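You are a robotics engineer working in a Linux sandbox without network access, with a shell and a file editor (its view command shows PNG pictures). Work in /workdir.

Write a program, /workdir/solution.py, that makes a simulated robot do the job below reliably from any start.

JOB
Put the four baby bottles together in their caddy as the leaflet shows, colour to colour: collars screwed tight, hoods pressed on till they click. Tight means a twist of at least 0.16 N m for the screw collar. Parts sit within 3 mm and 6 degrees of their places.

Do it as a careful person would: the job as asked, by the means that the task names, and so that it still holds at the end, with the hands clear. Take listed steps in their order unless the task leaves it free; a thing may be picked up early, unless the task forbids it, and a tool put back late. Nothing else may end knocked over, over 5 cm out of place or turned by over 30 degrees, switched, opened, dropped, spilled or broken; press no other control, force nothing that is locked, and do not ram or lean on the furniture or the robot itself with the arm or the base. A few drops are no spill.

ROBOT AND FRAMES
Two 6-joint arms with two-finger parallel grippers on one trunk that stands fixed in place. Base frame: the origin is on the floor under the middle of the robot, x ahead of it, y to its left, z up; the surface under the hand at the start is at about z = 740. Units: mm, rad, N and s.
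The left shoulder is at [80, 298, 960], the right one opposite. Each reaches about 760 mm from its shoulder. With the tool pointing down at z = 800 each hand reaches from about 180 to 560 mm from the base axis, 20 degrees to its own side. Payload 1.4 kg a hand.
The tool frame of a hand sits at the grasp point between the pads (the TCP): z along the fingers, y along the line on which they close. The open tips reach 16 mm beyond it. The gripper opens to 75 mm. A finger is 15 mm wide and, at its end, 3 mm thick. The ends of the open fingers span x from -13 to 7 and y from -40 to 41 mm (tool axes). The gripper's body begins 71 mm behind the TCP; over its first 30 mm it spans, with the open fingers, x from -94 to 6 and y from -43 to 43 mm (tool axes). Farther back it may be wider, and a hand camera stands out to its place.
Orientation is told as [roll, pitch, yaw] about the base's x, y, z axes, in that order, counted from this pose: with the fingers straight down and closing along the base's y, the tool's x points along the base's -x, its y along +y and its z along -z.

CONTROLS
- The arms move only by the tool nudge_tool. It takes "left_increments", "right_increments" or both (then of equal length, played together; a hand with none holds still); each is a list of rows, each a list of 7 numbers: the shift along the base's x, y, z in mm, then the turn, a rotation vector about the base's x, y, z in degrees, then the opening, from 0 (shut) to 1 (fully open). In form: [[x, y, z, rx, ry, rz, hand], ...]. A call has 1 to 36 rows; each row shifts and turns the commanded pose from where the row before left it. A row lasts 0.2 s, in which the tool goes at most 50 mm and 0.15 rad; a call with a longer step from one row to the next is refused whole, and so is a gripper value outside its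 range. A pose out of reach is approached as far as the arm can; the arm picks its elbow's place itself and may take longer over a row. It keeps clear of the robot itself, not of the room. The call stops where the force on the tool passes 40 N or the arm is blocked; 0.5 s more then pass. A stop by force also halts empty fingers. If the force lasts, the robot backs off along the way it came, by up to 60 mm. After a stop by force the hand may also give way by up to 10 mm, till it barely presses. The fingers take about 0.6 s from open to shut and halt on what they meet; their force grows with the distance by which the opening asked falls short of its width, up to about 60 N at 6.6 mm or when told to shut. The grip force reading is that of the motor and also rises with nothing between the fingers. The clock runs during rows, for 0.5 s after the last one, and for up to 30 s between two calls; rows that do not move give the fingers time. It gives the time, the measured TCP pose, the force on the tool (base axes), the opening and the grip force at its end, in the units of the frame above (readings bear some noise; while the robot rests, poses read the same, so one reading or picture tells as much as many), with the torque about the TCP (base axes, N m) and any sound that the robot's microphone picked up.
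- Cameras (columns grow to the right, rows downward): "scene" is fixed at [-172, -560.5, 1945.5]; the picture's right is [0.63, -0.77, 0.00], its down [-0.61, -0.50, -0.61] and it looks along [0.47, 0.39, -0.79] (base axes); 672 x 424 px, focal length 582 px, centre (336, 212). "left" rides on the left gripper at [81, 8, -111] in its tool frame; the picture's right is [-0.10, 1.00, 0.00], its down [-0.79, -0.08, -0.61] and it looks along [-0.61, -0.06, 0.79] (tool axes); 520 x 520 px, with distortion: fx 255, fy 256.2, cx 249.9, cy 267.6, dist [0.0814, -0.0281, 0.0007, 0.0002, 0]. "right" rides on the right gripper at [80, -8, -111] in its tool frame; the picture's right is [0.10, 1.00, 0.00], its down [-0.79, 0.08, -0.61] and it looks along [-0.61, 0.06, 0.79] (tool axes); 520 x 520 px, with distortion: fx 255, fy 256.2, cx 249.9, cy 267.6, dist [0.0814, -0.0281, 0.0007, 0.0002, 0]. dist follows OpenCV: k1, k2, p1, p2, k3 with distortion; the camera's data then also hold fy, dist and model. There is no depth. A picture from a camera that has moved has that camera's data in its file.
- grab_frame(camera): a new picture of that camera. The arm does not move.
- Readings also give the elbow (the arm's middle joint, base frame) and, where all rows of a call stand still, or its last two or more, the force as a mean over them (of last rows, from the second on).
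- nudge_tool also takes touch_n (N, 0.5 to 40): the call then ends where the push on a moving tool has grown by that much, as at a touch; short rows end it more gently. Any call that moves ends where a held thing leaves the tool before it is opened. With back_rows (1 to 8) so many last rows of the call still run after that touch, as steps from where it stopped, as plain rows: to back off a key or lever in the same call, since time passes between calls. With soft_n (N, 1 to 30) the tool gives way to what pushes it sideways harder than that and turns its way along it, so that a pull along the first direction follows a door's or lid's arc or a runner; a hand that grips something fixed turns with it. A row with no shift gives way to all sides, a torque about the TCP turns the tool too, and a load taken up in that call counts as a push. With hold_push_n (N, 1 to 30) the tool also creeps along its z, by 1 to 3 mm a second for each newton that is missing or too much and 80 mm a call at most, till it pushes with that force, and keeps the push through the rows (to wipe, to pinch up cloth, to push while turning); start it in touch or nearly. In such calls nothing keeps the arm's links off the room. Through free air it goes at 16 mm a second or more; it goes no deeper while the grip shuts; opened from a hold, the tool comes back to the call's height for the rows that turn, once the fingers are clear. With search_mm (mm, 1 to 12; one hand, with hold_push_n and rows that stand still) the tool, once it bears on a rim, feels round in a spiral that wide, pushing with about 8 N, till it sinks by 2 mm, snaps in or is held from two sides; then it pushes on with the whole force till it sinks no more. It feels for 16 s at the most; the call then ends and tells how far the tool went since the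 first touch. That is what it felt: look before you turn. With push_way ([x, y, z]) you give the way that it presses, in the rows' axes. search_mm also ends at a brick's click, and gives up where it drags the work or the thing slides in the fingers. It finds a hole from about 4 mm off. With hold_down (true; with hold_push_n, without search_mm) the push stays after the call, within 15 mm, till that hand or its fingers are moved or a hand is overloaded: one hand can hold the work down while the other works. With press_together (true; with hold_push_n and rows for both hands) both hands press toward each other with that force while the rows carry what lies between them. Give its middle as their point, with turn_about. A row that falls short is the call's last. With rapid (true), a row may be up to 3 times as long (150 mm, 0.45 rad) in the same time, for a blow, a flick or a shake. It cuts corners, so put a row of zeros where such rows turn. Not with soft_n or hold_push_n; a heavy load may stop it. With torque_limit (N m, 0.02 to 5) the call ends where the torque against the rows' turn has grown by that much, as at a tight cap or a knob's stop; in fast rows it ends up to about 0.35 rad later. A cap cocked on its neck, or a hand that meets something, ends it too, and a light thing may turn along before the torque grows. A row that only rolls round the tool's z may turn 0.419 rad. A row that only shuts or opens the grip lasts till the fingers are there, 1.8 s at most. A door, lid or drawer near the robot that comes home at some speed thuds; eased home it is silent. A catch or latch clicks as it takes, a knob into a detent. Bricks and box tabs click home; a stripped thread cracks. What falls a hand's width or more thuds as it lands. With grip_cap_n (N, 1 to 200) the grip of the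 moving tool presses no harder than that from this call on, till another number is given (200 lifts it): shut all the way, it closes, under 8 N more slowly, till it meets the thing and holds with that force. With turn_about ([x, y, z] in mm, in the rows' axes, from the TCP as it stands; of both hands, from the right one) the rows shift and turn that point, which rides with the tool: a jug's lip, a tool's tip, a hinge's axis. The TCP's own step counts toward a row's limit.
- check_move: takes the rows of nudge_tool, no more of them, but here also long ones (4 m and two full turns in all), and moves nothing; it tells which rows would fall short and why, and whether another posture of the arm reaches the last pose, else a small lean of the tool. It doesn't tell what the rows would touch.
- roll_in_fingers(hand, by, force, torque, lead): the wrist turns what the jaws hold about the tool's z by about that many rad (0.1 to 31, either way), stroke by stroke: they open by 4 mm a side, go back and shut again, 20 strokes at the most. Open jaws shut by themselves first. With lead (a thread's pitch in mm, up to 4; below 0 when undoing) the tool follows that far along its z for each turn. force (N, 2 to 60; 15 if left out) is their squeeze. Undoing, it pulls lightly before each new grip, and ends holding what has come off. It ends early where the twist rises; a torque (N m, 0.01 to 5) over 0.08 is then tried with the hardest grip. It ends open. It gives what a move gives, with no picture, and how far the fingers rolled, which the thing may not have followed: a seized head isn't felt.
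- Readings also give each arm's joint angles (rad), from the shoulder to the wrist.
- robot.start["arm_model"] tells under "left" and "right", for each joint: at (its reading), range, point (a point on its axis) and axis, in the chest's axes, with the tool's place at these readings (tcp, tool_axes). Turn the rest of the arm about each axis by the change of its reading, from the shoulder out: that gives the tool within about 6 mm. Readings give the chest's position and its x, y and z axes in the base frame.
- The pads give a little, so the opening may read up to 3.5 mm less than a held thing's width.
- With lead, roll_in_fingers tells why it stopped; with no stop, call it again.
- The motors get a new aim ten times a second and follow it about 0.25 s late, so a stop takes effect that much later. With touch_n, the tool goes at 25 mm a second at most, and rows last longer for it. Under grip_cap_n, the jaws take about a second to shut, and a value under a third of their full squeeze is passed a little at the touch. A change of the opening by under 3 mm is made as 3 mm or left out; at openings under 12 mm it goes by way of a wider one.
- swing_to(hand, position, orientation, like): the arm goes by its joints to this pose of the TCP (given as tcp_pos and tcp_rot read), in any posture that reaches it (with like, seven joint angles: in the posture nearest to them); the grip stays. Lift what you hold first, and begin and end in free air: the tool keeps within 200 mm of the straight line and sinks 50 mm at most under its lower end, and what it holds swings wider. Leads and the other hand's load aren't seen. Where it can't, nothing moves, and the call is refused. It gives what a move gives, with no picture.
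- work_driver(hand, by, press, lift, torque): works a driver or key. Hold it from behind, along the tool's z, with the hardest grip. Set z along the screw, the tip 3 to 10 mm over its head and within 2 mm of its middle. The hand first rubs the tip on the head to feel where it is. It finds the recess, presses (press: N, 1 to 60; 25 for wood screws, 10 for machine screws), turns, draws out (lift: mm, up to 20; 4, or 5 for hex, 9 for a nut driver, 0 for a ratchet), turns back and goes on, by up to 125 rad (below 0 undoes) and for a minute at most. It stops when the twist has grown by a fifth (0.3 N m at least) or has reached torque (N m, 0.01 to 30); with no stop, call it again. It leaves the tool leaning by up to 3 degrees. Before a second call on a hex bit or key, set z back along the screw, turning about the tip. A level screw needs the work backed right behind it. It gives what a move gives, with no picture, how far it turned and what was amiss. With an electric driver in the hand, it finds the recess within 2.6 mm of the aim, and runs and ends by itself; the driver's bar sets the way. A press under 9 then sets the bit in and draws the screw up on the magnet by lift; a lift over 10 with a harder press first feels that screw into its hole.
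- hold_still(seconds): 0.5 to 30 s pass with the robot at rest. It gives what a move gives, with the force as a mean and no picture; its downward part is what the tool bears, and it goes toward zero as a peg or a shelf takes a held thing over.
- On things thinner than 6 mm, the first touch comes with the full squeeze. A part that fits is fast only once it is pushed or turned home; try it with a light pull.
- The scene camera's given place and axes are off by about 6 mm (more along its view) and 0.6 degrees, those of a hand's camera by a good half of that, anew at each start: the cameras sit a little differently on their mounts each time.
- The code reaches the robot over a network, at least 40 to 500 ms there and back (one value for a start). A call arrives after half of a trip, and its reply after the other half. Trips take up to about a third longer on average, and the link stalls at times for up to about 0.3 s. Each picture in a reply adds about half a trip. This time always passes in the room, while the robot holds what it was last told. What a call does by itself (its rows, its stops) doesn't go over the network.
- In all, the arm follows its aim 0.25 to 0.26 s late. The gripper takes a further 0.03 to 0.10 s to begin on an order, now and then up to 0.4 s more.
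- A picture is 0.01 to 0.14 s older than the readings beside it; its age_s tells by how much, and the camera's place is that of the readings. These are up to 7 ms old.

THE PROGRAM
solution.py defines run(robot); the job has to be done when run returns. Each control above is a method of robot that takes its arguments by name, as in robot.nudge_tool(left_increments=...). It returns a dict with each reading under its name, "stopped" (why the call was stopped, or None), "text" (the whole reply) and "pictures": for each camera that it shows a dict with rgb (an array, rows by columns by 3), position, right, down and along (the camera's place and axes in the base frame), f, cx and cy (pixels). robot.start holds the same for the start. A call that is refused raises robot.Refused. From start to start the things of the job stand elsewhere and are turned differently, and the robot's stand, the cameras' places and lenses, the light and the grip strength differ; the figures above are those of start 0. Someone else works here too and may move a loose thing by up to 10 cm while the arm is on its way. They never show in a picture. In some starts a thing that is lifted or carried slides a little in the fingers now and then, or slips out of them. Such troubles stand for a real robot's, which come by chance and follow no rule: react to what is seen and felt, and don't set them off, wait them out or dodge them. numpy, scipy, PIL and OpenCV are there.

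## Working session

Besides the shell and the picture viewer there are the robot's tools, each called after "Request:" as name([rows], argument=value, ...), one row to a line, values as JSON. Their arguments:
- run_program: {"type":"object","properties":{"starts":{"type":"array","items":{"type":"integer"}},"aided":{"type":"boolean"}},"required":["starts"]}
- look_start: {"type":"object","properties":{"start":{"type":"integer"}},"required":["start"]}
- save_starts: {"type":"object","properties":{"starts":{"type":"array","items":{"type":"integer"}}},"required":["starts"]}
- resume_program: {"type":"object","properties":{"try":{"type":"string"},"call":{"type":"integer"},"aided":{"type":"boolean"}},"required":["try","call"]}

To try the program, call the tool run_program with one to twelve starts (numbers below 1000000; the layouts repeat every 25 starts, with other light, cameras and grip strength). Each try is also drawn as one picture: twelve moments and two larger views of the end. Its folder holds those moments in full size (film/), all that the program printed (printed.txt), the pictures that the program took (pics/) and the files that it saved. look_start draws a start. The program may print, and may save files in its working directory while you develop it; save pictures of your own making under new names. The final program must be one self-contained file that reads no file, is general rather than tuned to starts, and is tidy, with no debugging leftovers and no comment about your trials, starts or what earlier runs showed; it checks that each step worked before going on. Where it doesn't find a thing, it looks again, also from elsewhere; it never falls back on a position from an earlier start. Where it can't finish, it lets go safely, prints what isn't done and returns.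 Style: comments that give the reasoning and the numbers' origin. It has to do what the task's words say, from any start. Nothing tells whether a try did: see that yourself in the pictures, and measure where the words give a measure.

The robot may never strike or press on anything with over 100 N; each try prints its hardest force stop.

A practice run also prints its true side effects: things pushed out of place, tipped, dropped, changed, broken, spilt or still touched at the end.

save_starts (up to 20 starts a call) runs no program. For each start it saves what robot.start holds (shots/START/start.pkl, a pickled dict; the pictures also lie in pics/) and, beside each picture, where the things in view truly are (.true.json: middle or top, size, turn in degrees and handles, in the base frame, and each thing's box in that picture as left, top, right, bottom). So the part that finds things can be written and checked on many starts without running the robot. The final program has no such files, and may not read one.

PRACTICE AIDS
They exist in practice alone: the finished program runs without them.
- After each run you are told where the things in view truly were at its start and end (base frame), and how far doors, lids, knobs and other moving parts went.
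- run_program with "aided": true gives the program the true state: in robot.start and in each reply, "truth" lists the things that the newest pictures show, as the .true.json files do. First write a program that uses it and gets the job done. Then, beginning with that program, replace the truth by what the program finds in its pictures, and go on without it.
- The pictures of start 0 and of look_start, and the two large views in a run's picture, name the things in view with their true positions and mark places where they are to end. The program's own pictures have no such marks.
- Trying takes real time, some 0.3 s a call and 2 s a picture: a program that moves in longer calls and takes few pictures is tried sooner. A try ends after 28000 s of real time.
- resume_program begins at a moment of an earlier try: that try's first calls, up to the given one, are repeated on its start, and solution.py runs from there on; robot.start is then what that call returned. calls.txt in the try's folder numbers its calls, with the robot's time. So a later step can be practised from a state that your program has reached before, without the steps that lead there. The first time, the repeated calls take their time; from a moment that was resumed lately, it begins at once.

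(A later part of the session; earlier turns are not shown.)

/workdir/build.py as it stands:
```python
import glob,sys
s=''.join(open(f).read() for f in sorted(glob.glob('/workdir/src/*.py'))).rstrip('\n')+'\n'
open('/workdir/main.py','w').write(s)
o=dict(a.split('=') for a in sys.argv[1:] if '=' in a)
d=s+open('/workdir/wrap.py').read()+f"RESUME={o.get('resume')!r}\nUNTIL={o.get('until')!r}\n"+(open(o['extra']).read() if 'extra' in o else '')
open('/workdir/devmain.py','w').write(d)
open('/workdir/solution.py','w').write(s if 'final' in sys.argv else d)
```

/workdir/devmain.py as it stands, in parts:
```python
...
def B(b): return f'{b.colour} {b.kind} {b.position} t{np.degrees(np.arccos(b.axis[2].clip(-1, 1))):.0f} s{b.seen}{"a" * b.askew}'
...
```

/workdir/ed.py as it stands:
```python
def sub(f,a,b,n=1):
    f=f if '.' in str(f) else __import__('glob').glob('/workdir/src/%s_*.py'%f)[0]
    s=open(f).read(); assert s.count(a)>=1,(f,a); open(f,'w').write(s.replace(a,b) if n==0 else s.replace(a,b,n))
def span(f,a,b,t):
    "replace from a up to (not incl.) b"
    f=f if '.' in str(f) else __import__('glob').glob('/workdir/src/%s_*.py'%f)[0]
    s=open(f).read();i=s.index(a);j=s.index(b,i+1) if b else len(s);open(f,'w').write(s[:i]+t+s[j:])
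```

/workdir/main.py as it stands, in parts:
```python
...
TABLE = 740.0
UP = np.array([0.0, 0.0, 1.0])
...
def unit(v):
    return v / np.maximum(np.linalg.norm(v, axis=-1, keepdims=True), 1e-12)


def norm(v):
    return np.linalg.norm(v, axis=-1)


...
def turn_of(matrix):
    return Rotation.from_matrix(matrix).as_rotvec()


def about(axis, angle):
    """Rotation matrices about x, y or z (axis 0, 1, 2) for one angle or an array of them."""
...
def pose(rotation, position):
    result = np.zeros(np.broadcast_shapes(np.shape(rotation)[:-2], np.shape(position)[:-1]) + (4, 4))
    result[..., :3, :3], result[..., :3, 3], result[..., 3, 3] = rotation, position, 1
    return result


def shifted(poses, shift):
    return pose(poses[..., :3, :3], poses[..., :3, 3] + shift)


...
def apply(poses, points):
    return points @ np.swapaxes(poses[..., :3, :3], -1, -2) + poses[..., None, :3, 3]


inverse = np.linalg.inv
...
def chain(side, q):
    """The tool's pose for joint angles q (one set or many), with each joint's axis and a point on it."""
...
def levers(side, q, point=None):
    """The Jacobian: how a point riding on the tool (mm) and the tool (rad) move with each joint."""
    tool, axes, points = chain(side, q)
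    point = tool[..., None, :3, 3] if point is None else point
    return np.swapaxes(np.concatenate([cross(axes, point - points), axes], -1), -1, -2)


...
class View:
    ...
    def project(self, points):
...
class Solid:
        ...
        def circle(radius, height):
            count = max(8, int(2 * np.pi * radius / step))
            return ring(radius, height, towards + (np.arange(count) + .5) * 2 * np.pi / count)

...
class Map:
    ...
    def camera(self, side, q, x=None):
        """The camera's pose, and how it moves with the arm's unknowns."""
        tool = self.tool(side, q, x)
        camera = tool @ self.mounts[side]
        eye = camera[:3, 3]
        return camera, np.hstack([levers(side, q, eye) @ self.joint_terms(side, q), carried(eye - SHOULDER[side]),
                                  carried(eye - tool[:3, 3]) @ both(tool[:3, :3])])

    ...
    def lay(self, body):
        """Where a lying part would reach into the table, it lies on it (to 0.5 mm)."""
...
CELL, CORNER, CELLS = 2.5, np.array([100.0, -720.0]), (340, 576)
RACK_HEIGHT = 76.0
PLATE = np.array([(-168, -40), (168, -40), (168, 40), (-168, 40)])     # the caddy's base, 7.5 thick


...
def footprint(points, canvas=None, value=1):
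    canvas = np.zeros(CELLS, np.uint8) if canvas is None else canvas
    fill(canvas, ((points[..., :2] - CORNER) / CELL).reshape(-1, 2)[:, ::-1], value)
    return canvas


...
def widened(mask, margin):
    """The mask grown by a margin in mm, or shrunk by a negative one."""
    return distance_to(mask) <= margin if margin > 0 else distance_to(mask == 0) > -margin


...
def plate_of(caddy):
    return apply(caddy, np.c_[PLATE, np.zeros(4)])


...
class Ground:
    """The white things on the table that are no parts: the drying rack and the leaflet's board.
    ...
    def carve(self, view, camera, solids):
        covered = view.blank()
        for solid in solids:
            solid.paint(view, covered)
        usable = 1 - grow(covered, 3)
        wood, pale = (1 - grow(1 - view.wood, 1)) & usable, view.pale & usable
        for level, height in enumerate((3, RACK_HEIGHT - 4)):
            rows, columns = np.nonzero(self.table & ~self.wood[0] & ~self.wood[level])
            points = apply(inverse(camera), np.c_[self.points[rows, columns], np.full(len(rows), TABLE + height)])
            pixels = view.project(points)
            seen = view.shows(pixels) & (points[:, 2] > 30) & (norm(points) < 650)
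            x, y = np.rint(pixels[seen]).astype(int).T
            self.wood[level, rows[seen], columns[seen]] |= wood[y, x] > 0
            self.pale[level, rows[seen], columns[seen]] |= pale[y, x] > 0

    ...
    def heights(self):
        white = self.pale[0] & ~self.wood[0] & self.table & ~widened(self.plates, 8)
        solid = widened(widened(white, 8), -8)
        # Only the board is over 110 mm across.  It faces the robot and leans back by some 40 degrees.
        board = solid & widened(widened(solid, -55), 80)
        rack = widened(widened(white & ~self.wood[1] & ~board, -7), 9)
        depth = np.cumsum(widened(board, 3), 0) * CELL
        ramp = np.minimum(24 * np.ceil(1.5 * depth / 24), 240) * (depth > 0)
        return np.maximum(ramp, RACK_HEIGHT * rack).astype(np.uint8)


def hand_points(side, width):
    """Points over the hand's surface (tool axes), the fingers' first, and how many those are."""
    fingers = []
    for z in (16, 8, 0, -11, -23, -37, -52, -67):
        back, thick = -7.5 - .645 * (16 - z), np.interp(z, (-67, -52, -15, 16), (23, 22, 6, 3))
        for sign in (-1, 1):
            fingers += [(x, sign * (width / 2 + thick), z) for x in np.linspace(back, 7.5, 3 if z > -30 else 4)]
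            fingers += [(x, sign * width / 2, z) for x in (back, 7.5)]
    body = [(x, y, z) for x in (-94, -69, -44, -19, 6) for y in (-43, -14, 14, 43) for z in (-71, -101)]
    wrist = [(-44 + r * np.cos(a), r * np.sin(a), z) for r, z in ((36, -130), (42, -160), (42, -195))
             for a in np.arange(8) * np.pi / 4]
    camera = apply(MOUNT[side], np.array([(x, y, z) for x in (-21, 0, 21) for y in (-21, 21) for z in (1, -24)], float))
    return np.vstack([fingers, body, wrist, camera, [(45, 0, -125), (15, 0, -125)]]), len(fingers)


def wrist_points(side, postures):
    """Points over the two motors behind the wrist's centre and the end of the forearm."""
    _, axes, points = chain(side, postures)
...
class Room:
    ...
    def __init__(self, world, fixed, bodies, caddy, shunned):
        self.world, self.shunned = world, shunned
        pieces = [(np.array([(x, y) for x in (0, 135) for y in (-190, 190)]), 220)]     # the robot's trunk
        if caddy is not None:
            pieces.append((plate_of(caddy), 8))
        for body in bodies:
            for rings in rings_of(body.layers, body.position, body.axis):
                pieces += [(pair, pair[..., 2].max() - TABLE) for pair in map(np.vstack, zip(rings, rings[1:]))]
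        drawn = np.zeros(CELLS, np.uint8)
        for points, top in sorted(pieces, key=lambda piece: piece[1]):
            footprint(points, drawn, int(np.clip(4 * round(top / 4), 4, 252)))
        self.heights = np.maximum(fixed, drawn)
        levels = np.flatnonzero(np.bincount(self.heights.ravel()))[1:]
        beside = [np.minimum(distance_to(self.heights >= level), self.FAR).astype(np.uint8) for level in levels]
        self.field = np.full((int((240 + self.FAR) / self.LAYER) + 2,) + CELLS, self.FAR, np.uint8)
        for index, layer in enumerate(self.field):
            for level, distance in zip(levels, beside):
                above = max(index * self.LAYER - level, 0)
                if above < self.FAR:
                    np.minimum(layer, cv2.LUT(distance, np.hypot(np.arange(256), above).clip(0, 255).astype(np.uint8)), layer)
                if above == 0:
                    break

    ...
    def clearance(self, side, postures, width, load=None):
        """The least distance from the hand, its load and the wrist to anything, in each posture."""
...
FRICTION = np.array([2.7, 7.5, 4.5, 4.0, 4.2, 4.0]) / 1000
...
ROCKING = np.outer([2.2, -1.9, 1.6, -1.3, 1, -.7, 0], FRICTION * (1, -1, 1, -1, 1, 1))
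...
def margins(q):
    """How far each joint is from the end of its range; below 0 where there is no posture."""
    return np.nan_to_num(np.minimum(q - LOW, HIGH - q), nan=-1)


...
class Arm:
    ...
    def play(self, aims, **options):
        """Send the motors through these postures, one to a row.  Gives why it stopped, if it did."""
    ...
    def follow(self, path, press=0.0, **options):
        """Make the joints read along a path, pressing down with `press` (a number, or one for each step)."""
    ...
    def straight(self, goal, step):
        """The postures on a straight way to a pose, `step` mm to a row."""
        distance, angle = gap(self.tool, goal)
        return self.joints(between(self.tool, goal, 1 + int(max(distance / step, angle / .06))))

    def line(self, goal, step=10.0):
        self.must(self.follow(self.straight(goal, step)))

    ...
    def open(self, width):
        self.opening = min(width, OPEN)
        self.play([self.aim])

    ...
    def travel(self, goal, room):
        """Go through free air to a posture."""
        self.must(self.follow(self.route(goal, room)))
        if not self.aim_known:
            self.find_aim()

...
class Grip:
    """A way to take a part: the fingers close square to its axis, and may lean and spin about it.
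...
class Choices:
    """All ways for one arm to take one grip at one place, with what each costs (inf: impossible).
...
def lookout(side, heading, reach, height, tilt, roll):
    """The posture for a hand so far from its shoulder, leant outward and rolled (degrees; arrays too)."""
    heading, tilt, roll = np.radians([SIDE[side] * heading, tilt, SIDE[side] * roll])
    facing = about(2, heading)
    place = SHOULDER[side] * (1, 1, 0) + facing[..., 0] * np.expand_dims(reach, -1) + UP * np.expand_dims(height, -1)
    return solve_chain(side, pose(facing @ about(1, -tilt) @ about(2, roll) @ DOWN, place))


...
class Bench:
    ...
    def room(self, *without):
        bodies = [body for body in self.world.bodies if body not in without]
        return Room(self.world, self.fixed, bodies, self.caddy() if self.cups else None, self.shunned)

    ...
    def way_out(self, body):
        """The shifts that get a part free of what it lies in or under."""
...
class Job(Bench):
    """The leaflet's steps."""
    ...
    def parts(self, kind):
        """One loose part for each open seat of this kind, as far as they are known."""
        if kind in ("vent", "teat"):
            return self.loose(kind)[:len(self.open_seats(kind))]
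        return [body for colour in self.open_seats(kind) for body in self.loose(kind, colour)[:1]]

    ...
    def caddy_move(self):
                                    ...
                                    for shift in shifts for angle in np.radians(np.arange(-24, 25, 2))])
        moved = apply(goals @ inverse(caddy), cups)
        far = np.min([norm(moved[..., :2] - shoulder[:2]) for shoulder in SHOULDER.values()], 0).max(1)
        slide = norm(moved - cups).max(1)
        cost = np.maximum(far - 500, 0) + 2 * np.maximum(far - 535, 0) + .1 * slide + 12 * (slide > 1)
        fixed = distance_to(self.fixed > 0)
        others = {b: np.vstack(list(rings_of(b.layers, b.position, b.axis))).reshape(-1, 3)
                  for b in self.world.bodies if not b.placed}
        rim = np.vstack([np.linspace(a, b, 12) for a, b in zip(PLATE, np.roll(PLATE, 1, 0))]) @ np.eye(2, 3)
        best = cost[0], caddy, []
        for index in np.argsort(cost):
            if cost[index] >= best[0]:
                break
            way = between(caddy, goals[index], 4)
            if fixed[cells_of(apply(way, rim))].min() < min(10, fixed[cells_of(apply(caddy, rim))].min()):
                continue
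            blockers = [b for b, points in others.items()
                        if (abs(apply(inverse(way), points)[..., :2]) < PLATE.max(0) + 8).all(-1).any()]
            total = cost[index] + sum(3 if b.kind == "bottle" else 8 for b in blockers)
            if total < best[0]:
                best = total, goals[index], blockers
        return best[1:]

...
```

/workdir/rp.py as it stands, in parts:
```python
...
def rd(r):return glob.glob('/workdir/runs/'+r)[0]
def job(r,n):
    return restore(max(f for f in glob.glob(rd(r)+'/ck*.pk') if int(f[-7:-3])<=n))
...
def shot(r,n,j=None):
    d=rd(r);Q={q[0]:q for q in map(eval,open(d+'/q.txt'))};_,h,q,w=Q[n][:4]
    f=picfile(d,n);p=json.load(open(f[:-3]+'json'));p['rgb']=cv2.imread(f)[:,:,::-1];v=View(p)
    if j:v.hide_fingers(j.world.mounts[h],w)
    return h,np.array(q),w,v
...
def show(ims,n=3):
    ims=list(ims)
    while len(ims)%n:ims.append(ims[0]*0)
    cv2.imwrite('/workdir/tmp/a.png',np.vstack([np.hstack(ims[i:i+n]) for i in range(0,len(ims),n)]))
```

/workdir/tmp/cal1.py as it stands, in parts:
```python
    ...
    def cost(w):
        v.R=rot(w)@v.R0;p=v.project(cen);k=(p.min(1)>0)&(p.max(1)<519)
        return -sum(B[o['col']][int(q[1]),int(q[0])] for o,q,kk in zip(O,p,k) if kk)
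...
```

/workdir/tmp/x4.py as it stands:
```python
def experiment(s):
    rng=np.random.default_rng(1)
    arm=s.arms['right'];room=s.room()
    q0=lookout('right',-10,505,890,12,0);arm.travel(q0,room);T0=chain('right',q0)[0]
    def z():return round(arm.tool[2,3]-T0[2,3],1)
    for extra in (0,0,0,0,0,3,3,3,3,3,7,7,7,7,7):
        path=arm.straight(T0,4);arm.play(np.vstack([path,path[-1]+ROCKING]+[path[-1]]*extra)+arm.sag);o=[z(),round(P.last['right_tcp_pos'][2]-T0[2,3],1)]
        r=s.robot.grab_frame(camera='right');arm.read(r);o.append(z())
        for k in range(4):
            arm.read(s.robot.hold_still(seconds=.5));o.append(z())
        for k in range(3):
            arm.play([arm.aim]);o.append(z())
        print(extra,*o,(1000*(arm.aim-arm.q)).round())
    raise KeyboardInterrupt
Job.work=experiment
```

Request:
run_program(starts=[4], aided=true)

```text
start 4: the program ran to its end; ended at 8 s after 4 calls; force stops 0; side effects: none; picture: runs/048_start4/film.png
truly, at the start (base frame, mm): bottle caddy middle [532.0, 60.0, 756.0], turned -90.0 degrees; baby bottle middle [487.0, 427.0, 790.0], turned 86.0 degrees; vent tube middle [480.0, -162.0, 753.0], turned 100.0 degrees; teat middle [328.0, -24.0, 760.0], turned 144.0 degrees; baby bottle middle [377.0, 152.0, 790.0], turned -121.0 degrees; vent tube middle [633.0, -272.0, 753.0], turned 136.0 degrees; teat middle [341.0, -410.0, 760.0], turned 83.0 degrees; baby bottle middle [499.0, 324.0, 790.0], turned -130.0 degrees; vent tube middle [584.0, -428.0, 753.0], turned -146.0 degrees; teat middle [614.0, 157.0, 760.0], turned -74.0 degrees; baby bottle middle [592.0, 482.0, 790.0], turned -73.0 degrees; vent tube middle [658.0, -329.0, 753.0], turned -103.0 degrees; teat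 middle [403.0, -32.0, 760.0], turned 156.0 degrees; screw collar middle [304.0, -215.0, 749.0], turned 19.0 degrees; bottle hood middle [387.0, 265.0, 764.0], turned 141.0 degrees; screw collar middle [507.0, -241.0, 749.0], turned -165.0 degrees
truly, at the end (base frame, mm): bottle caddy middle [532.0, 60.0, 756.0], turned -90.0 degrees; baby bottle middle [487.0, 427.0, 790.0], turned 86.0 degrees; vent tube middle [480.0, -162.0, 753.0], turned 100.0 degrees; teat middle [328.0, -24.0, 760.0], turned 144.0 degrees; baby bottle middle [377.0, 152.0, 790.0], turned -121.0 degrees; vent tube middle [633.0, -272.0, 753.0], turned 136.0 degrees; baby bottle middle [499.0, 324.0, 790.0], turned -130.0 degrees; vent tube middle [584.0, -428.0, 753.0], turned -146.0 degrees; teat middle [614.0, 157.0, 760.0], turned -74.0 degrees; baby bottle middle [592.0, 482.0, 790.0], turned -73.0 degrees; vent tube middle [658.0, -329.0, 753.0], turned -103.0 degrees; teat middle [403.0, -32.0, 760.0], turned 156.0 degrees; screw collar middle [304.0, -215.0, 749.0], turned 19.0 degrees; bottle hood middle [387.0, 265.0, 764.0], turned 141.0 degrees; screw collar middle [507.0, -241.0, 749.0], turned -165.0 degrees; bottle hood middle [323.0, 373.0, 764.0], turned 43.0 degrees
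Traceback (most recent call last):
  File "solution.py", line 2343, in run
    try: plain_run(P)
         ~~~~~~~~~^^^
  File "solution.py", line 2166, in run
    job.work()
    ~~~~~~~~^^
  File "solution.py", line 2356, in experiment
    r=s.robot.grab_frame(camera='right');arm.read(r);o.append(z())
                                         ~~~~~~~~^^^
  File "solution.py", line 1191, in read
    self.q = np.delete(np.array(reply[self.side + "_joint angles"], float), 2)
                                ~~~~~^^^^^^^^^^^^^^^^^^^^^^^^^^^^^
KeyError: 'right_joint angles'

END calls 4 clock 8 real 3 wait 3
```

```bash
cd /workdir && sed -i "s/arm.read(r);o.append(z())/o.append(round(r['pictures']['right']['position'][2]-(T0@MOUNT['right'])[2,3],1));extra or print(list(r))/" tmp/x4.py && sed -i "s/extra or print(list(r))/P.n<5 and print(list(r))/" tmp/x4.py && python3 build.py extra=tmp/x4.py
```

```text
(no output)
```

Request:
run_program(starts=[4], aided=true)

```text
start 4: the program ran to its end; ended at 205 s after 137 calls; force stops 0; side effects: none; picture: runs/049_start4/film.png
truly, at the start (base frame, mm): bottle caddy middle [532.0, 60.0, 756.0], turned -90.0 degrees; baby bottle middle [487.0, 427.0, 790.0], turned 86.0 degrees; vent tube middle [480.0, -162.0, 753.0], turned 100.0 degrees; teat middle [328.0, -24.0, 760.0], turned 144.0 degrees; baby bottle middle [377.0, 152.0, 790.0], turned -121.0 degrees; vent tube middle [633.0, -272.0, 753.0], turned 136.0 degrees; teat middle [341.0, -410.0, 760.0], turned 83.0 degrees; baby bottle middle [499.0, 324.0, 790.0], turned -130.0 degrees; vent tube middle [584.0, -428.0, 753.0], turned -146.0 degrees; teat middle [614.0, 157.0, 760.0], turned -74.0 degrees; baby bottle middle [592.0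, 482.0, 790.0], turned -73.0 degrees; vent tube middle [658.0, -329.0, 753.0], turned -103.0 degrees; teat middle [403.0, -32.0, 760.0], turned 156.0 degrees; screw collar middle [304.0, -215.0, 749.0], turned 19.0 degrees; bottle hood middle [387.0, 265.0, 764.0], turned 141.0 degrees; screw collar middle [507.0, -241.0, 749.0], turned -165.0 degrees
truly, at the end (base frame, mm): bottle caddy middle [532.0, 60.0, 756.0], turned -90.0 degrees; baby bottle middle [487.0, 427.0, 790.0], turned 86.0 degrees; vent tube middle [480.0, -162.0, 753.0], turned 100.0 degrees; teat middle [328.0, -24.0, 760.0], turned 144.0 degrees; baby bottle middle [377.0, 152.0, 790.0], turned -121.0 degrees; vent tube middle [633.0, -272.0, 753.0], turned 136.0 degrees; baby bottle middle [499.0, 324.0, 790.0], turned -130.0 degrees; vent tube middle [584.0, -428.0, 753.0], turned -146.0 degrees; teat middle [614.0, 157.0, 760.0], turned -74.0 degrees; baby bottle middle [592.0, 482.0, 790.0], turned -73.0 degrees; vent tube middle [658.0, -329.0, 753.0], turned -103.0 degrees; teat middle [403.0, -32.0, 760.0], turned 156.0 degrees; screw collar middle [304.0, -215.0, 749.0], turned 19.0 degrees; bottle hood middle [387.0, 265.0, 764.0], turned 141.0 degrees; screw collar middle [507.0, -241.0, 749.0], turned -165.0 degrees; bottle hood middle [323.0, 373.0, 764.0], turned 43.0 degrees
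['stopped', 'text', 'taken', 'truth', 'pictures']
0 0.2 0.4 0.6 0.2 0.2 0.2 0.2 0.2 0.2 0.2 [-1. -2.  6. -3.  2.  0.]
0 -5.0 -5.0 -3.3 -4.3 -4.3 -4.3 -4.3 -4.3 -4.3 -4.3 [ -1.  -2. -12.   5.  -0.  -0.]
0 0.1 -0.3 -0.1 0.1 0.1 0.1 0.1 0.1 0.1 0.1 [-1.  5. -8.  4. -0.  2.]
0 4.3 4.4 4.0 4.3 4.3 4.3 4.3 4.3 4.3 4.3 [ -3.  -7.  32. -17.  -0.   2.]
0 1.0 1.0 1.2 1.0 1.0 1.0 1.5 1.5 1.5 1.5 [-3. -3. 13. -9. -2.  0.]
3 -3.0 -2.9 -1.2 -3.0 -3.0 -3.0 -3.0 -3.0 -3.0 -3.0 [ -1.   5. -20.   4.  -0.  -2.]
3 0.3 0.5 0.6 0.3 0.3 0.3 0.3 0.3 0.3 0.3 [ -3.   9. -15.   7.  -2.  -2.]
3 -2.3 -2.2 -1.5 -2.3 -2.3 -2.3 -2.3 -2.3 -1.8 -1.8 [ -1.  12. -29.  11.  -0.  -2.]
3 -1.2 -1.3 -0.8 -1.2 -1.2 -1.2 -1.2 -1.2 -1.2 -1.2 [ -3.  18. -38.  18.  -3.   0.]
3 -0.3 -0.2 0.4 -0.3 -0.3 -0.3 -0.3 0.2 0.2 0.2 [ -3.  21. -38.  14.  -3.  -2.]
7 1.9 1.9 1.9 1.9 1.9 1.9 1.9 1.9 1.9 2.4 [ -3.  16. -20.   9.  -2.   0.]
7 3.1 3.5 3.3 3.1 3.1 3.1 3.1 3.1 3.6 3.6 [-7.  5.  6. -7. -7. -7.]
7 2.6 2.0 2.1 1.6 1.6 1.6 2.2 2.1 2.1 2.1 [-5.  2.  6. -7. -5. -3.]
7 -0.3 -0.4 0.4 -0.3 -0.3 -0.3 -0.3 -0.3 -0.3 -0.3 [ -3.   9. -17.   2.  -2.   2.]
7 2.2 2.0 1.8 2.2 2.2 2.2 2.2 2.2 2.2 2.2 [ -3.  14. -17.   7.  -2.  -3.]
END calls 137 clock 205 real 69 wait 69
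```

```bash
cd /workdir && cat > tmp/x4.py <<'E'
def experiment(s):
    rng=np.random.default_rng(1)
    arm=s.arms['right'];room=s.room()
    W=np.r_[1,1,1,100,100,100.]
    for name,view in (('far',(-10,505,890,12,0)),('lean',(10,590,900,35,0)),('mid',(10,330,900,0,0))):
        q0=lookout('right',*view);arm.travel(q0,room);T0=chain('right',q0)[0]
        for m in ['rock','ff','rockboost','ffboost']:
            E=[]
            for k in range(7):
                arm.line(shifted(T0,unit(rng.normal(size=3)+UP)*15))
                path=arm.straight(T0,4)
                if 'rock' in m:arm.play(np.vstack([path,path[-1]+ROCKING])+arm.sag);arm.sag=arm.sag+.2*(path[-1]-arm.q)
                else:arm.follow(path)
                e=[];last=None
                for i in range(5):
                    t=arm.tool;err=np.r_[T0[:3,3]-t[:3,3],turn_of(T0[:3,:3]@t[:3,:3].T)];e.append(np.r_[norm(err[:2]),abs(err[2]),1000*norm(err[3:])])
                    if i==4:break
                    J=levers('right',arm.q)*W[:,None]
                    d=J.T@np.linalg.solve(J@J.T+30**2*np.eye(6),err*W)
                    if 'boost' in m:
                        slack=(arm.aim-arm.sag-arm.q)*np.sign(d)
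                        d=d+np.sign(d)*np.clip(FRICTION-slack,0,None).clip(0,1.5*abs(d))*(1 if last is None else (abs(arm.q-last)<.001)|(np.sign(arm.q-last)!=np.sign(d)))*.7
                    last=arm.q
                    arm.play([arm.aim+d/2,arm.aim+d])
                E.append(e)
            R=np.sqrt((np.array(E)**2).mean(0));print(name,m,'xy',R[:,0],'z',R[:,1],'mrad',R[:,2].round())
    raise KeyboardInterrupt
Job.work=experiment
E
python3 build.py extra=tmp/x4.py
```

```text
(no output)
```

Request:
run_program(starts=[4], aided=true)

```text
start 4: the program ran to its end; ended at 5 s after 2 calls; force stops 0; side effects: none; picture: runs/050_start4/film.png
truly, at the start (base frame, mm): bottle caddy middle [532.0, 60.0, 756.0], turned -90.0 degrees; baby bottle middle [487.0, 427.0, 790.0], turned 86.0 degrees; vent tube middle [480.0, -162.0, 753.0], turned 100.0 degrees; teat middle [328.0, -24.0, 760.0], turned 144.0 degrees; baby bottle middle [377.0, 152.0, 790.0], turned -121.0 degrees; vent tube middle [633.0, -272.0, 753.0], turned 136.0 degrees; teat middle [341.0, -410.0, 760.0], turned 83.0 degrees; baby bottle middle [499.0, 324.0, 790.0], turned -130.0 degrees; vent tube middle [584.0, -428.0, 753.0], turned -146.0 degrees; teat middle [614.0, 157.0, 760.0], turned -74.0 degrees; baby bottle middle [592.0, 482.0, 790.0], turned -73.0 degrees; vent tube middle [658.0, -329.0, 753.0], turned -103.0 degrees; teat middle [403.0, -32.0, 760.0], turned 156.0 degrees; screw collar middle [304.0, -215.0, 749.0], turned 19.0 degrees; bottle hood middle [387.0, 265.0, 764.0], turned 141.0 degrees; screw collar middle [507.0, -241.0, 749.0], turned -165.0 degrees
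truly, at the end (base frame, mm): bottle caddy middle [532.0, 60.0, 756.0], turned -90.0 degrees; baby bottle middle [487.0, 427.0, 790.0], turned 86.0 degrees; vent tube middle [480.0, -162.0, 753.0], turned 100.0 degrees; teat middle [328.0, -24.0, 760.0], turned 144.0 degrees; baby bottle middle [377.0, 152.0, 790.0], turned -121.0 degrees; vent tube middle [633.0, -272.0, 753.0], turned 136.0 degrees; baby bottle middle [499.0, 324.0, 790.0], turned -130.0 degrees; vent tube middle [584.0, -428.0, 753.0], turned -146.0 degrees; teat middle [614.0, 157.0, 760.0], turned -74.0 degrees; baby bottle middle [592.0, 482.0, 790.0], turned -73.0 degrees; vent tube middle [658.0, -329.0, 753.0], turned -103.0 degrees; teat middle [403.0, -32.0, 760.0], turned 156.0 degrees; screw collar middle [304.0, -215.0, 749.0], turned 19.0 degrees; bottle hood middle [387.0, 265.0, 764.0], turned 141.0 degrees; screw collar middle [507.0, -241.0, 749.0], turned -165.0 degrees; bottle hood middle [323.0, 373.0, 764.0], turned 43.0 degrees
Giving up: a place is out of reach.
Not done on the teal bottle: bottle, vent, teat, collar, hood.
Not done on the pink bottle: bottle, vent, teat, collar, hood.
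Not done on the yellow bottle: bottle, vent, teat, collar, hood.
Not done on the purple bottle: bottle, vent, teat, collar, hood.
END calls 2 clock 5 real 2 wait 2
```

```bash
cd /workdir && sed -i "s/unit(rng.normal(size=3)+UP)\*15/np.r_[-6-4*rng.random(),5*rng.normal(),12]/" tmp/x4.py && python3 build.py extra=tmp/x4.py
```

```text
(no output)
```

Request:
run_program(starts=[4], aided=true)

```text
start 4: the program ran to its end; ended at 808 s after 508 calls; force stops 0; side effects: none; picture: runs/051_start4/film.png
truly, at the start (base frame, mm): bottle caddy middle [532.0, 60.0, 756.0], turned -90.0 degrees; baby bottle middle [487.0, 427.0, 790.0], turned 86.0 degrees; vent tube middle [480.0, -162.0, 753.0], turned 100.0 degrees; teat middle [328.0, -24.0, 760.0], turned 144.0 degrees; baby bottle middle [377.0, 152.0, 790.0], turned -121.0 degrees; vent tube middle [633.0, -272.0, 753.0], turned 136.0 degrees; teat middle [341.0, -410.0, 760.0], turned 83.0 degrees; baby bottle middle [499.0, 324.0, 790.0], turned -130.0 degrees; vent tube middle [584.0, -428.0, 753.0], turned -146.0 degrees; teat middle [614.0, 157.0, 760.0], turned -74.0 degrees; baby bottle middle [592.0, 482.0, 790.0], turned -73.0 degrees; vent tube middle [658.0, -329.0, 753.0], turned -103.0 degrees; teat middle [403.0, -32.0, 760.0], turned 156.0 degrees; screw collar middle [304.0, -215.0, 749.0], turned 19.0 degrees; bottle hood middle [387.0, 265.0, 764.0], turned 141.0 degrees; screw collar middle [507.0, -241.0, 749.0], turned -165.0 degrees
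truly, at the end (base frame, mm): bottle caddy middle [532.0, 60.0, 756.0], turned -90.0 degrees; baby bottle middle [487.0, 427.0, 790.0], turned 86.0 degrees; vent tube middle [480.0, -162.0, 753.0], turned 100.0 degrees; teat middle [328.0, -24.0, 760.0], turned 144.0 degrees; baby bottle middle [377.0, 152.0, 790.0], turned -121.0 degrees; vent tube middle [633.0, -272.0, 753.0], turned 136.0 degrees; teat middle [341.0, -410.0, 760.0], turned 83.0 degrees; baby bottle middle [499.0, 324.0, 790.0], turned -130.0 degrees; vent tube middle [584.0, -428.0, 753.0], turned -146.0 degrees; teat middle [614.0, 157.0, 760.0], turned -74.0 degrees; baby bottle middle [592.0, 482.0, 790.0], turned -73.0 degrees; vent tube middle [658.0, -329.0, 753.0], turned -103.0 degrees; teat middle [403.0, -32.0, 760.0], turned 156.0 degrees; screw collar middle [304.0, -215.0, 749.0], turned 19.0 degrees; bottle hood middle [387.0, 265.0, 764.0], turned 141.0 degrees; screw collar middle [507.0, -241.0, 749.0], turned -165.0 degrees
far rock xy [1.1 0.6 1.  1.1 1. ] z [1.3 2.3 3.2 1.7 3.1] mrad [4. 5. 6. 7. 5.]
far ff xy [1.7 1.3 1.1 1.3 1.1] z [1.4 3.7 2.2 3.8 2.6] mrad [6. 7. 6. 9. 8.]
far rockboost xy [1.4 2.  1.8 1.2 1.4] z [2.4 3.5 2.5 1.9 2.4] mrad [6. 9. 8. 7. 9.]
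far ffboost xy [2.4 1.9 1.8 1.6 1.5] z [1.4 2.7 3.4 2.9 2.2] mrad [ 7. 12. 12.  9.  7.]
lean rock xy [0.9 0.9 0.8 1.1 1.1] z [2.  1.9 2.3 1.4 2.3] mrad [4. 6. 4. 4. 6.]
lean ff xy [1.  1.6 0.8 0.8 0.8] z [1.8 1.5 2.  1.3 1.3] mrad [5. 9. 5. 5. 3.]
lean rockboost xy [1.7 1.4 1.2 1.1 1.4] z [2.5 2.8 2.3 1.5 2. ] mrad [7. 6. 6. 6. 6.]
lean ffboost xy [2.  1.5 1.4 1.  1. ] z [1.9 2.6 1.7 2.8 2.6] mrad [8. 6. 6. 6. 6.]
mid rock xy [1.4 0.8 0.9 0.6 0.8] z [1.2 0.8 0.3 0.5 0.5] mrad [4. 4. 4. 4. 4.]
mid ff xy [1.6 1.3 1.6 0.7 1.2] z [0.7 0.9 0.9 0.9 1.3] mrad [5. 5. 6. 4. 6.]
mid rockboost xy [1.3 1.1 0.8 0.8 1.2] z [0.5 0.5 0.6 0.4 1.2] mrad [3. 3. 5. 4. 5.]
mid ffboost xy [1.9 1.1 0.9 0.8 1. ] z [1.  0.7 0.7 0.8 0.8] mrad [7. 5. 4. 4. 4.]
END calls 508 clock 808 real 241 wait 239
```

```bash
cd /workdir && python3 build.py && cat > tmp/t.py <<'E'
from rp import *
j=job('044_start6',210)
for b in j.parts('vent'):
    j.world.lay(b);print(B(b))
    room=j.room(b)
    for h in (-18,-30,-42,-54,-64):
        o=[]
        for op in (28,20):
            g=Grip(h,(-138,-48,60,138),op,8.5,15,11,fits=False)
            c=Choices(j.world,room,'right',g,b.position,b.axis,j.way_out(b))
            ok=(margins(c.q)>(.05,.05,.2,.05,.05,.05)).all(-1)
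            cl=np.where(ok,room.clearance('right',np.nan_to_num(c.q),op),-9);i=np.unravel_index(cl.argmax(),cl.shape)
            o.append(f'op {op}: cost {c.cost.min():.1f} best clear {cl.max():.1f} lean {np.degrees(g.leans[i[0]]):.0f}')
        print('  ',h,*o)
E
./py tmp/t.py
```

```text
blue vent [ 280.39 -492.42  759.52] t78 s10
   -18 op 28: cost 0.0 best clear 30.0 lean -108 op 20: cost 0.0 best clear 30.0 lean -108
   -30 op 28: cost 0.0 best clear 30.0 lean -84 op 20: cost 0.0 best clear 30.0 lean -90
   -42 op 28: cost 0.0 best clear 26.1 lean -78 op 20: cost 0.0 best clear 26.8 lean -78
   -54 op 28: cost 0.0 best clear 15.9 lean -78 op 20: cost 0.0 best clear 16.6 lean -78
   -64 op 28: cost 0.9 best clear 7.3 lean -78 op 20: cost 0.6 best clear 8.1 lean -78
blue vent [ 559.09 -396.56  759.21] t78 s13
   -18 op 28: cost 2.2 best clear 5.0 lean -54 op 20: cost 0.9 best clear 10.0 lean -48
   -30 op 28: cost inf best clear 2.8 lean -48 op 20: cost 1.2 best clear 9.3 lean -48
   -42 op 28: cost inf best clear 0.0 lean -84 op 20: cost 2.6 best clear 4.3 lean -48
   -54 op 28: cost inf best clear 5.7 lean -78 op 20: cost 2.1 best clear 7.0 lean -78
   -64 op 28: cost inf best clear 1.6 lean -60 op 20: cost inf best clear 2.2 lean -60
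blue vent [ 342.73 -376.32  759.71] t79 s8
   -18 op 28: cost inf best clear 0.0 lean -108 op 20: cost inf best clear 0.0 lean -108
   -30 op 28: cost inf best clear 0.0 lean -90 op 20: cost inf best clear 0.0 lean -102
   -42 op 28: cost inf best clear 0.0 lean 60 op 20: cost inf best clear 0.0 lean -90
   -54 op 28: cost inf best clear 0.0 lean 60 op 20: cost inf best clear 0.0 lean 60
   -64 op 28: cost inf best clear 0.0 lean 60 op 20: cost inf best clear 0.0 lean 60
```

```bash
cd /workdir && cat > tmp/t.py <<'E'
from rp import *
ims=[]
for s in range(8):
    r=f'044_start{s}'
    cks=sorted(glob.glob(rd(r)+'/ck*.pk'));j=job(r,210 if s==6 else 450)
    old=j.fixed.copy();t=time.time();new=j.ground.heights();t=time.time()-t
    g=j.ground;m=(old==76);c=np.argwhere(m).mean(0).astype(int)
    im=np.zeros(CELLS+(3,),np.uint8);im[g.wood[0]]=(40,70,110);im[old==76]=(0,0,200);im[new==76]=(0,200,200);im[(new==76)&~g.wood[1]]=(255,255,255)
    for k,msk in(('old',old==76),('new',new==76),('raw',(new==76)&~g.wood[1]),('base',widened(new==76,15)&~g.wood[0])):
        rect=cv2.minAreaRect(np.argwhere(msk).astype(np.float32));print(k,np.round(np.sort(rect[1])*CELL+CELL),end=' ')
    print(s,round(t,2))
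    im=cv2.copyMakeBorder(im,60,60,60,60,0)[c[0]:c[0]+120,c[1]:c[1]+120]
    ims.append(cv2.resize(im[::-1,::-1],None,fx=3,fy=3,interpolation=cv2.INTER_NEAREST))
show(ims,4)
E
./py tmp/t.py
```

```text
old [ 64. 245.] new [ 58. 239.] raw [ 55. 237.] base [ 77. 236.] 0 0.01
old [128. 584.] new [ 60. 244.] raw [ 57. 243.] base [ 80. 266.] 1 0.01
old [ 65. 241.] new [ 59. 239.] raw [ 58. 239.] base [ 68. 250.] 2 0.01
old [190. 384.] new [ 60. 235.] raw [ 58. 235.] base [ 68. 242.] 3 0.01
old [ 66. 248.] new [ 60. 245.] raw [ 55. 245.] base [ 70. 255.] 4 0.01
old [ 68. 245.] new [243. 898.] raw [241. 895.] base [257. 918.] 5 0.01
old [ 68. 242.] new [126. 321.] raw [123. 318.] base [144. 328.] 6 0.01
old [ 60. 240.] new [ 58. 238.] raw [ 52. 235.] base [ 68. 242.] 7 0.01
```

View /workdir/tmp/a.png

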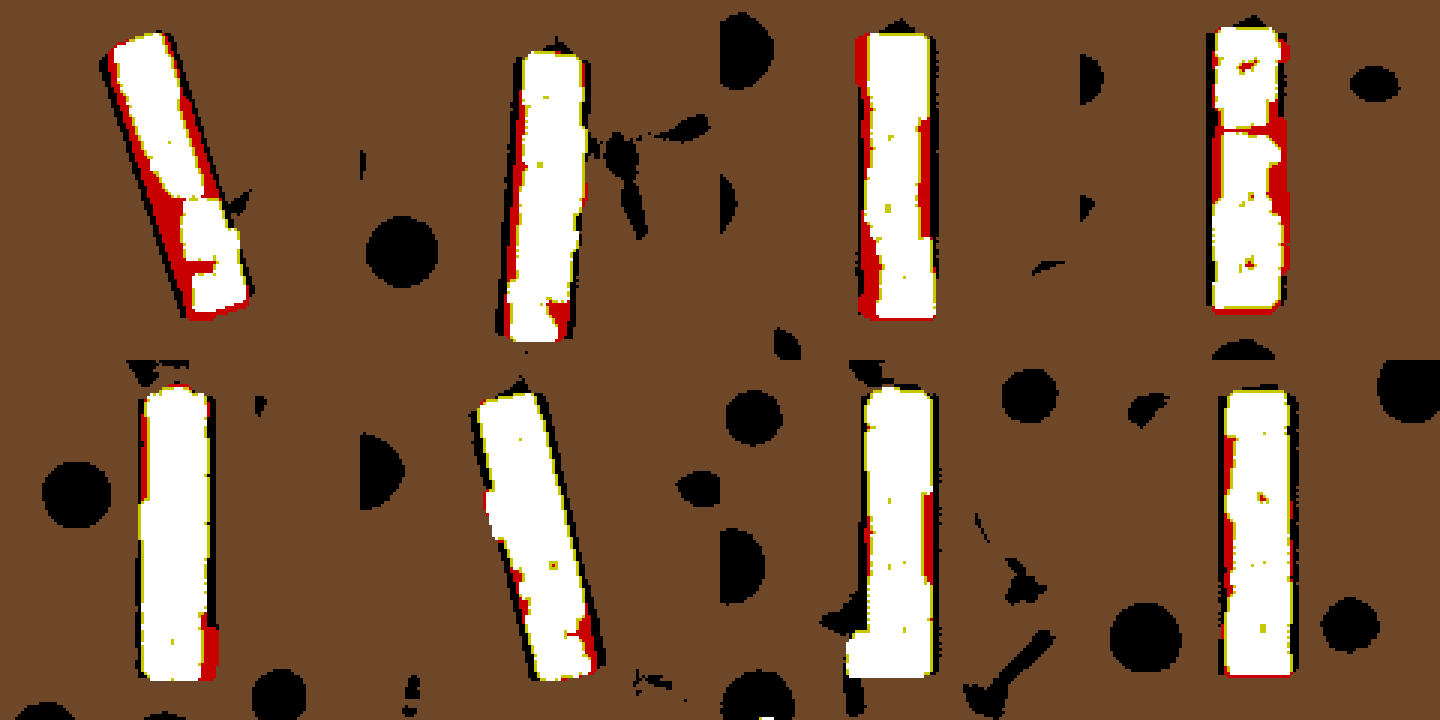

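```bash
cd /workdir && cat > tmp/e.py <<'E'
from ed import *
sub(4,'''RACK_HEIGHT = 76.0
PLATE = np.array([(-168, -40), (168, -40), (168, 40), (-168, 40)])     # the caddy's base, 7.5 thick
''','''CORNERS = np.array([(-1, -1, 0), (1, -1, 0), (1, 1, 0), (-1, 1, 0)])
# Half length, half width and height, measured in pictures: the caddy's base, the rack's frame and its foot.
PLATE, RACK, RACK_FOOT = np.array([(168, 40, 8), (117, 23, 76), (117, 32, 5)])
''')
sub(4,'''    return apply(caddy, np.c_[PLATE, np.zeros(4)])''','''    return apply(caddy, CORNERS * PLATE)''')
sub(4,'RACK_HEIGHT - 4','RACK[2] - 4')
span(4,'''        rack = widened(widened(white & ~self.wood[1]''','''def hand_points''','''        depth = np.cumsum(widened(board, 3), 0) * CELL
        heights = (np.minimum(24 * np.ceil(1.5 * depth / 24), 240) * (depth > 0)).astype(np.uint8)
        frame = widened(widened(white & ~self.wood[1] & ~board, -7), 7)
        if frame.any():
            rack = self.rack(frame, ~self.wood[0])
            for box in RACK_FOOT, RACK:
                footprint(apply(rack, CORNERS * box), heights, int(box[2]))
        return heights

    def rack(self, frame, foot):
        """The rack's pose, from the cells that its frame and its foot may cover.  What sticks out is left aside."""
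        _, labels, stats, _ = cv2.connectedComponentsWithStats(widened(frame, 8).astype(np.uint8))
        inside = frame & (labels == 1 + stats[1:, cv2.CC_STAT_AREA].argmax())
        for _ in range(6):
            points = self.points[inside]
            way = np.linalg.eigh(np.cov(points.T))[1][:, 1]
            rack = pose(about(2, np.arctan2(way[1], way[0])), np.r_[points.mean(0), TABLE])
            inside = foot & (footprint(apply(rack, CORNERS * (RACK_FOOT + 4))) > 0)
        return rack


''')
sub(8,'''for a, b in zip(PLATE, np.roll(PLATE, 1, 0))]) @ np.eye(2, 3)''','''for a, b in zip(CORNERS, np.roll(CORNERS, 1, 0))]) * PLATE''')
sub(8,'PLATE.max(0) + 8','PLATE[:2] + 8')
sub(4,'pieces.append((plate_of(caddy), 8))','pieces.append((plate_of(caddy), PLATE[2]))')
E
./py tmp/e.py; python3 build.py; cat > tmp/t.py <<'E'
from rp import *
ims=[]
f0=Ground.rack
def f(s,*a):
    global RK
    RK=f0(s,*a);return RK
Ground.rack=f
for s in (0,1,3,6):
    r=f'044_start{s}';j=job(r,60);j.ground.heights();print(RK[:2,3],np.degrees(np.arctan2(RK[1,0],RK[0,0]))%180,end=' ')
    j=job(r,210 if s==6 else 450);j.ground.heights();print(RK[:2,3],np.degrees(np.arctan2(RK[1,0],RK[0,0]))%180)
    best=[]
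    Q=[q for q in map(eval,open(rd(r)+'/q.txt')) if q[0]<450]
    for n,h,q,w in Q:
        cam=j.world.camera(h,np.array(q))[0];p=apply(inverse(cam),RK[None,:3,3]+40*UP)[0]
        if p[2]>100 and abs(p[0]/p[2])<.6 and -.8<p[1]/p[2]<.1:best.append((p[2],n))
    for _,n in sorted(best)[:1]+sorted(best)[len(best)//2:][:1]:
        h,q,w,v=shot(r,n,j);cam=j.world.camera(h,q)[0]
        im=cv2.resize(np.clip(v.image*1.1,0,255).astype(np.uint8)[:,:,::-1],None,fx=1.4,fy=1.4)
        for box,c in((RACK,(0,0,255)),(RACK_FOOT,(0,255,0))):
            C=CORNERS*box+box[2]*UP;pts=np.vstack([np.linspace(a,b,30) for a,b in zip(C,np.roll(C,1,0))])
            for p in v.project(apply(inverse(cam),apply(RK,pts))):cv2.circle(im,tuple(np.clip((p+.5)*1.4,-99,999).astype(int)),1,c,-1)
        ims.append(im)
show(ims[:6],2)
E
./py tmp/t.py
```

```text
[ 547.91 -317.28] 18.28409484162566 [ 550.86 -315.75] 17.78745962751026
[ 516.85 -317.51] 175.67172862733236 [ 517.36 -317.43] 175.6974058162105
[ 469.89 -377.45] 179.89853288763325 [ 472.14 -376.85] 0.12306186890637605
[ 415.17 -421.85] 178.11805607520319 [ 414.58 -421.87] 178.01754047022717
```

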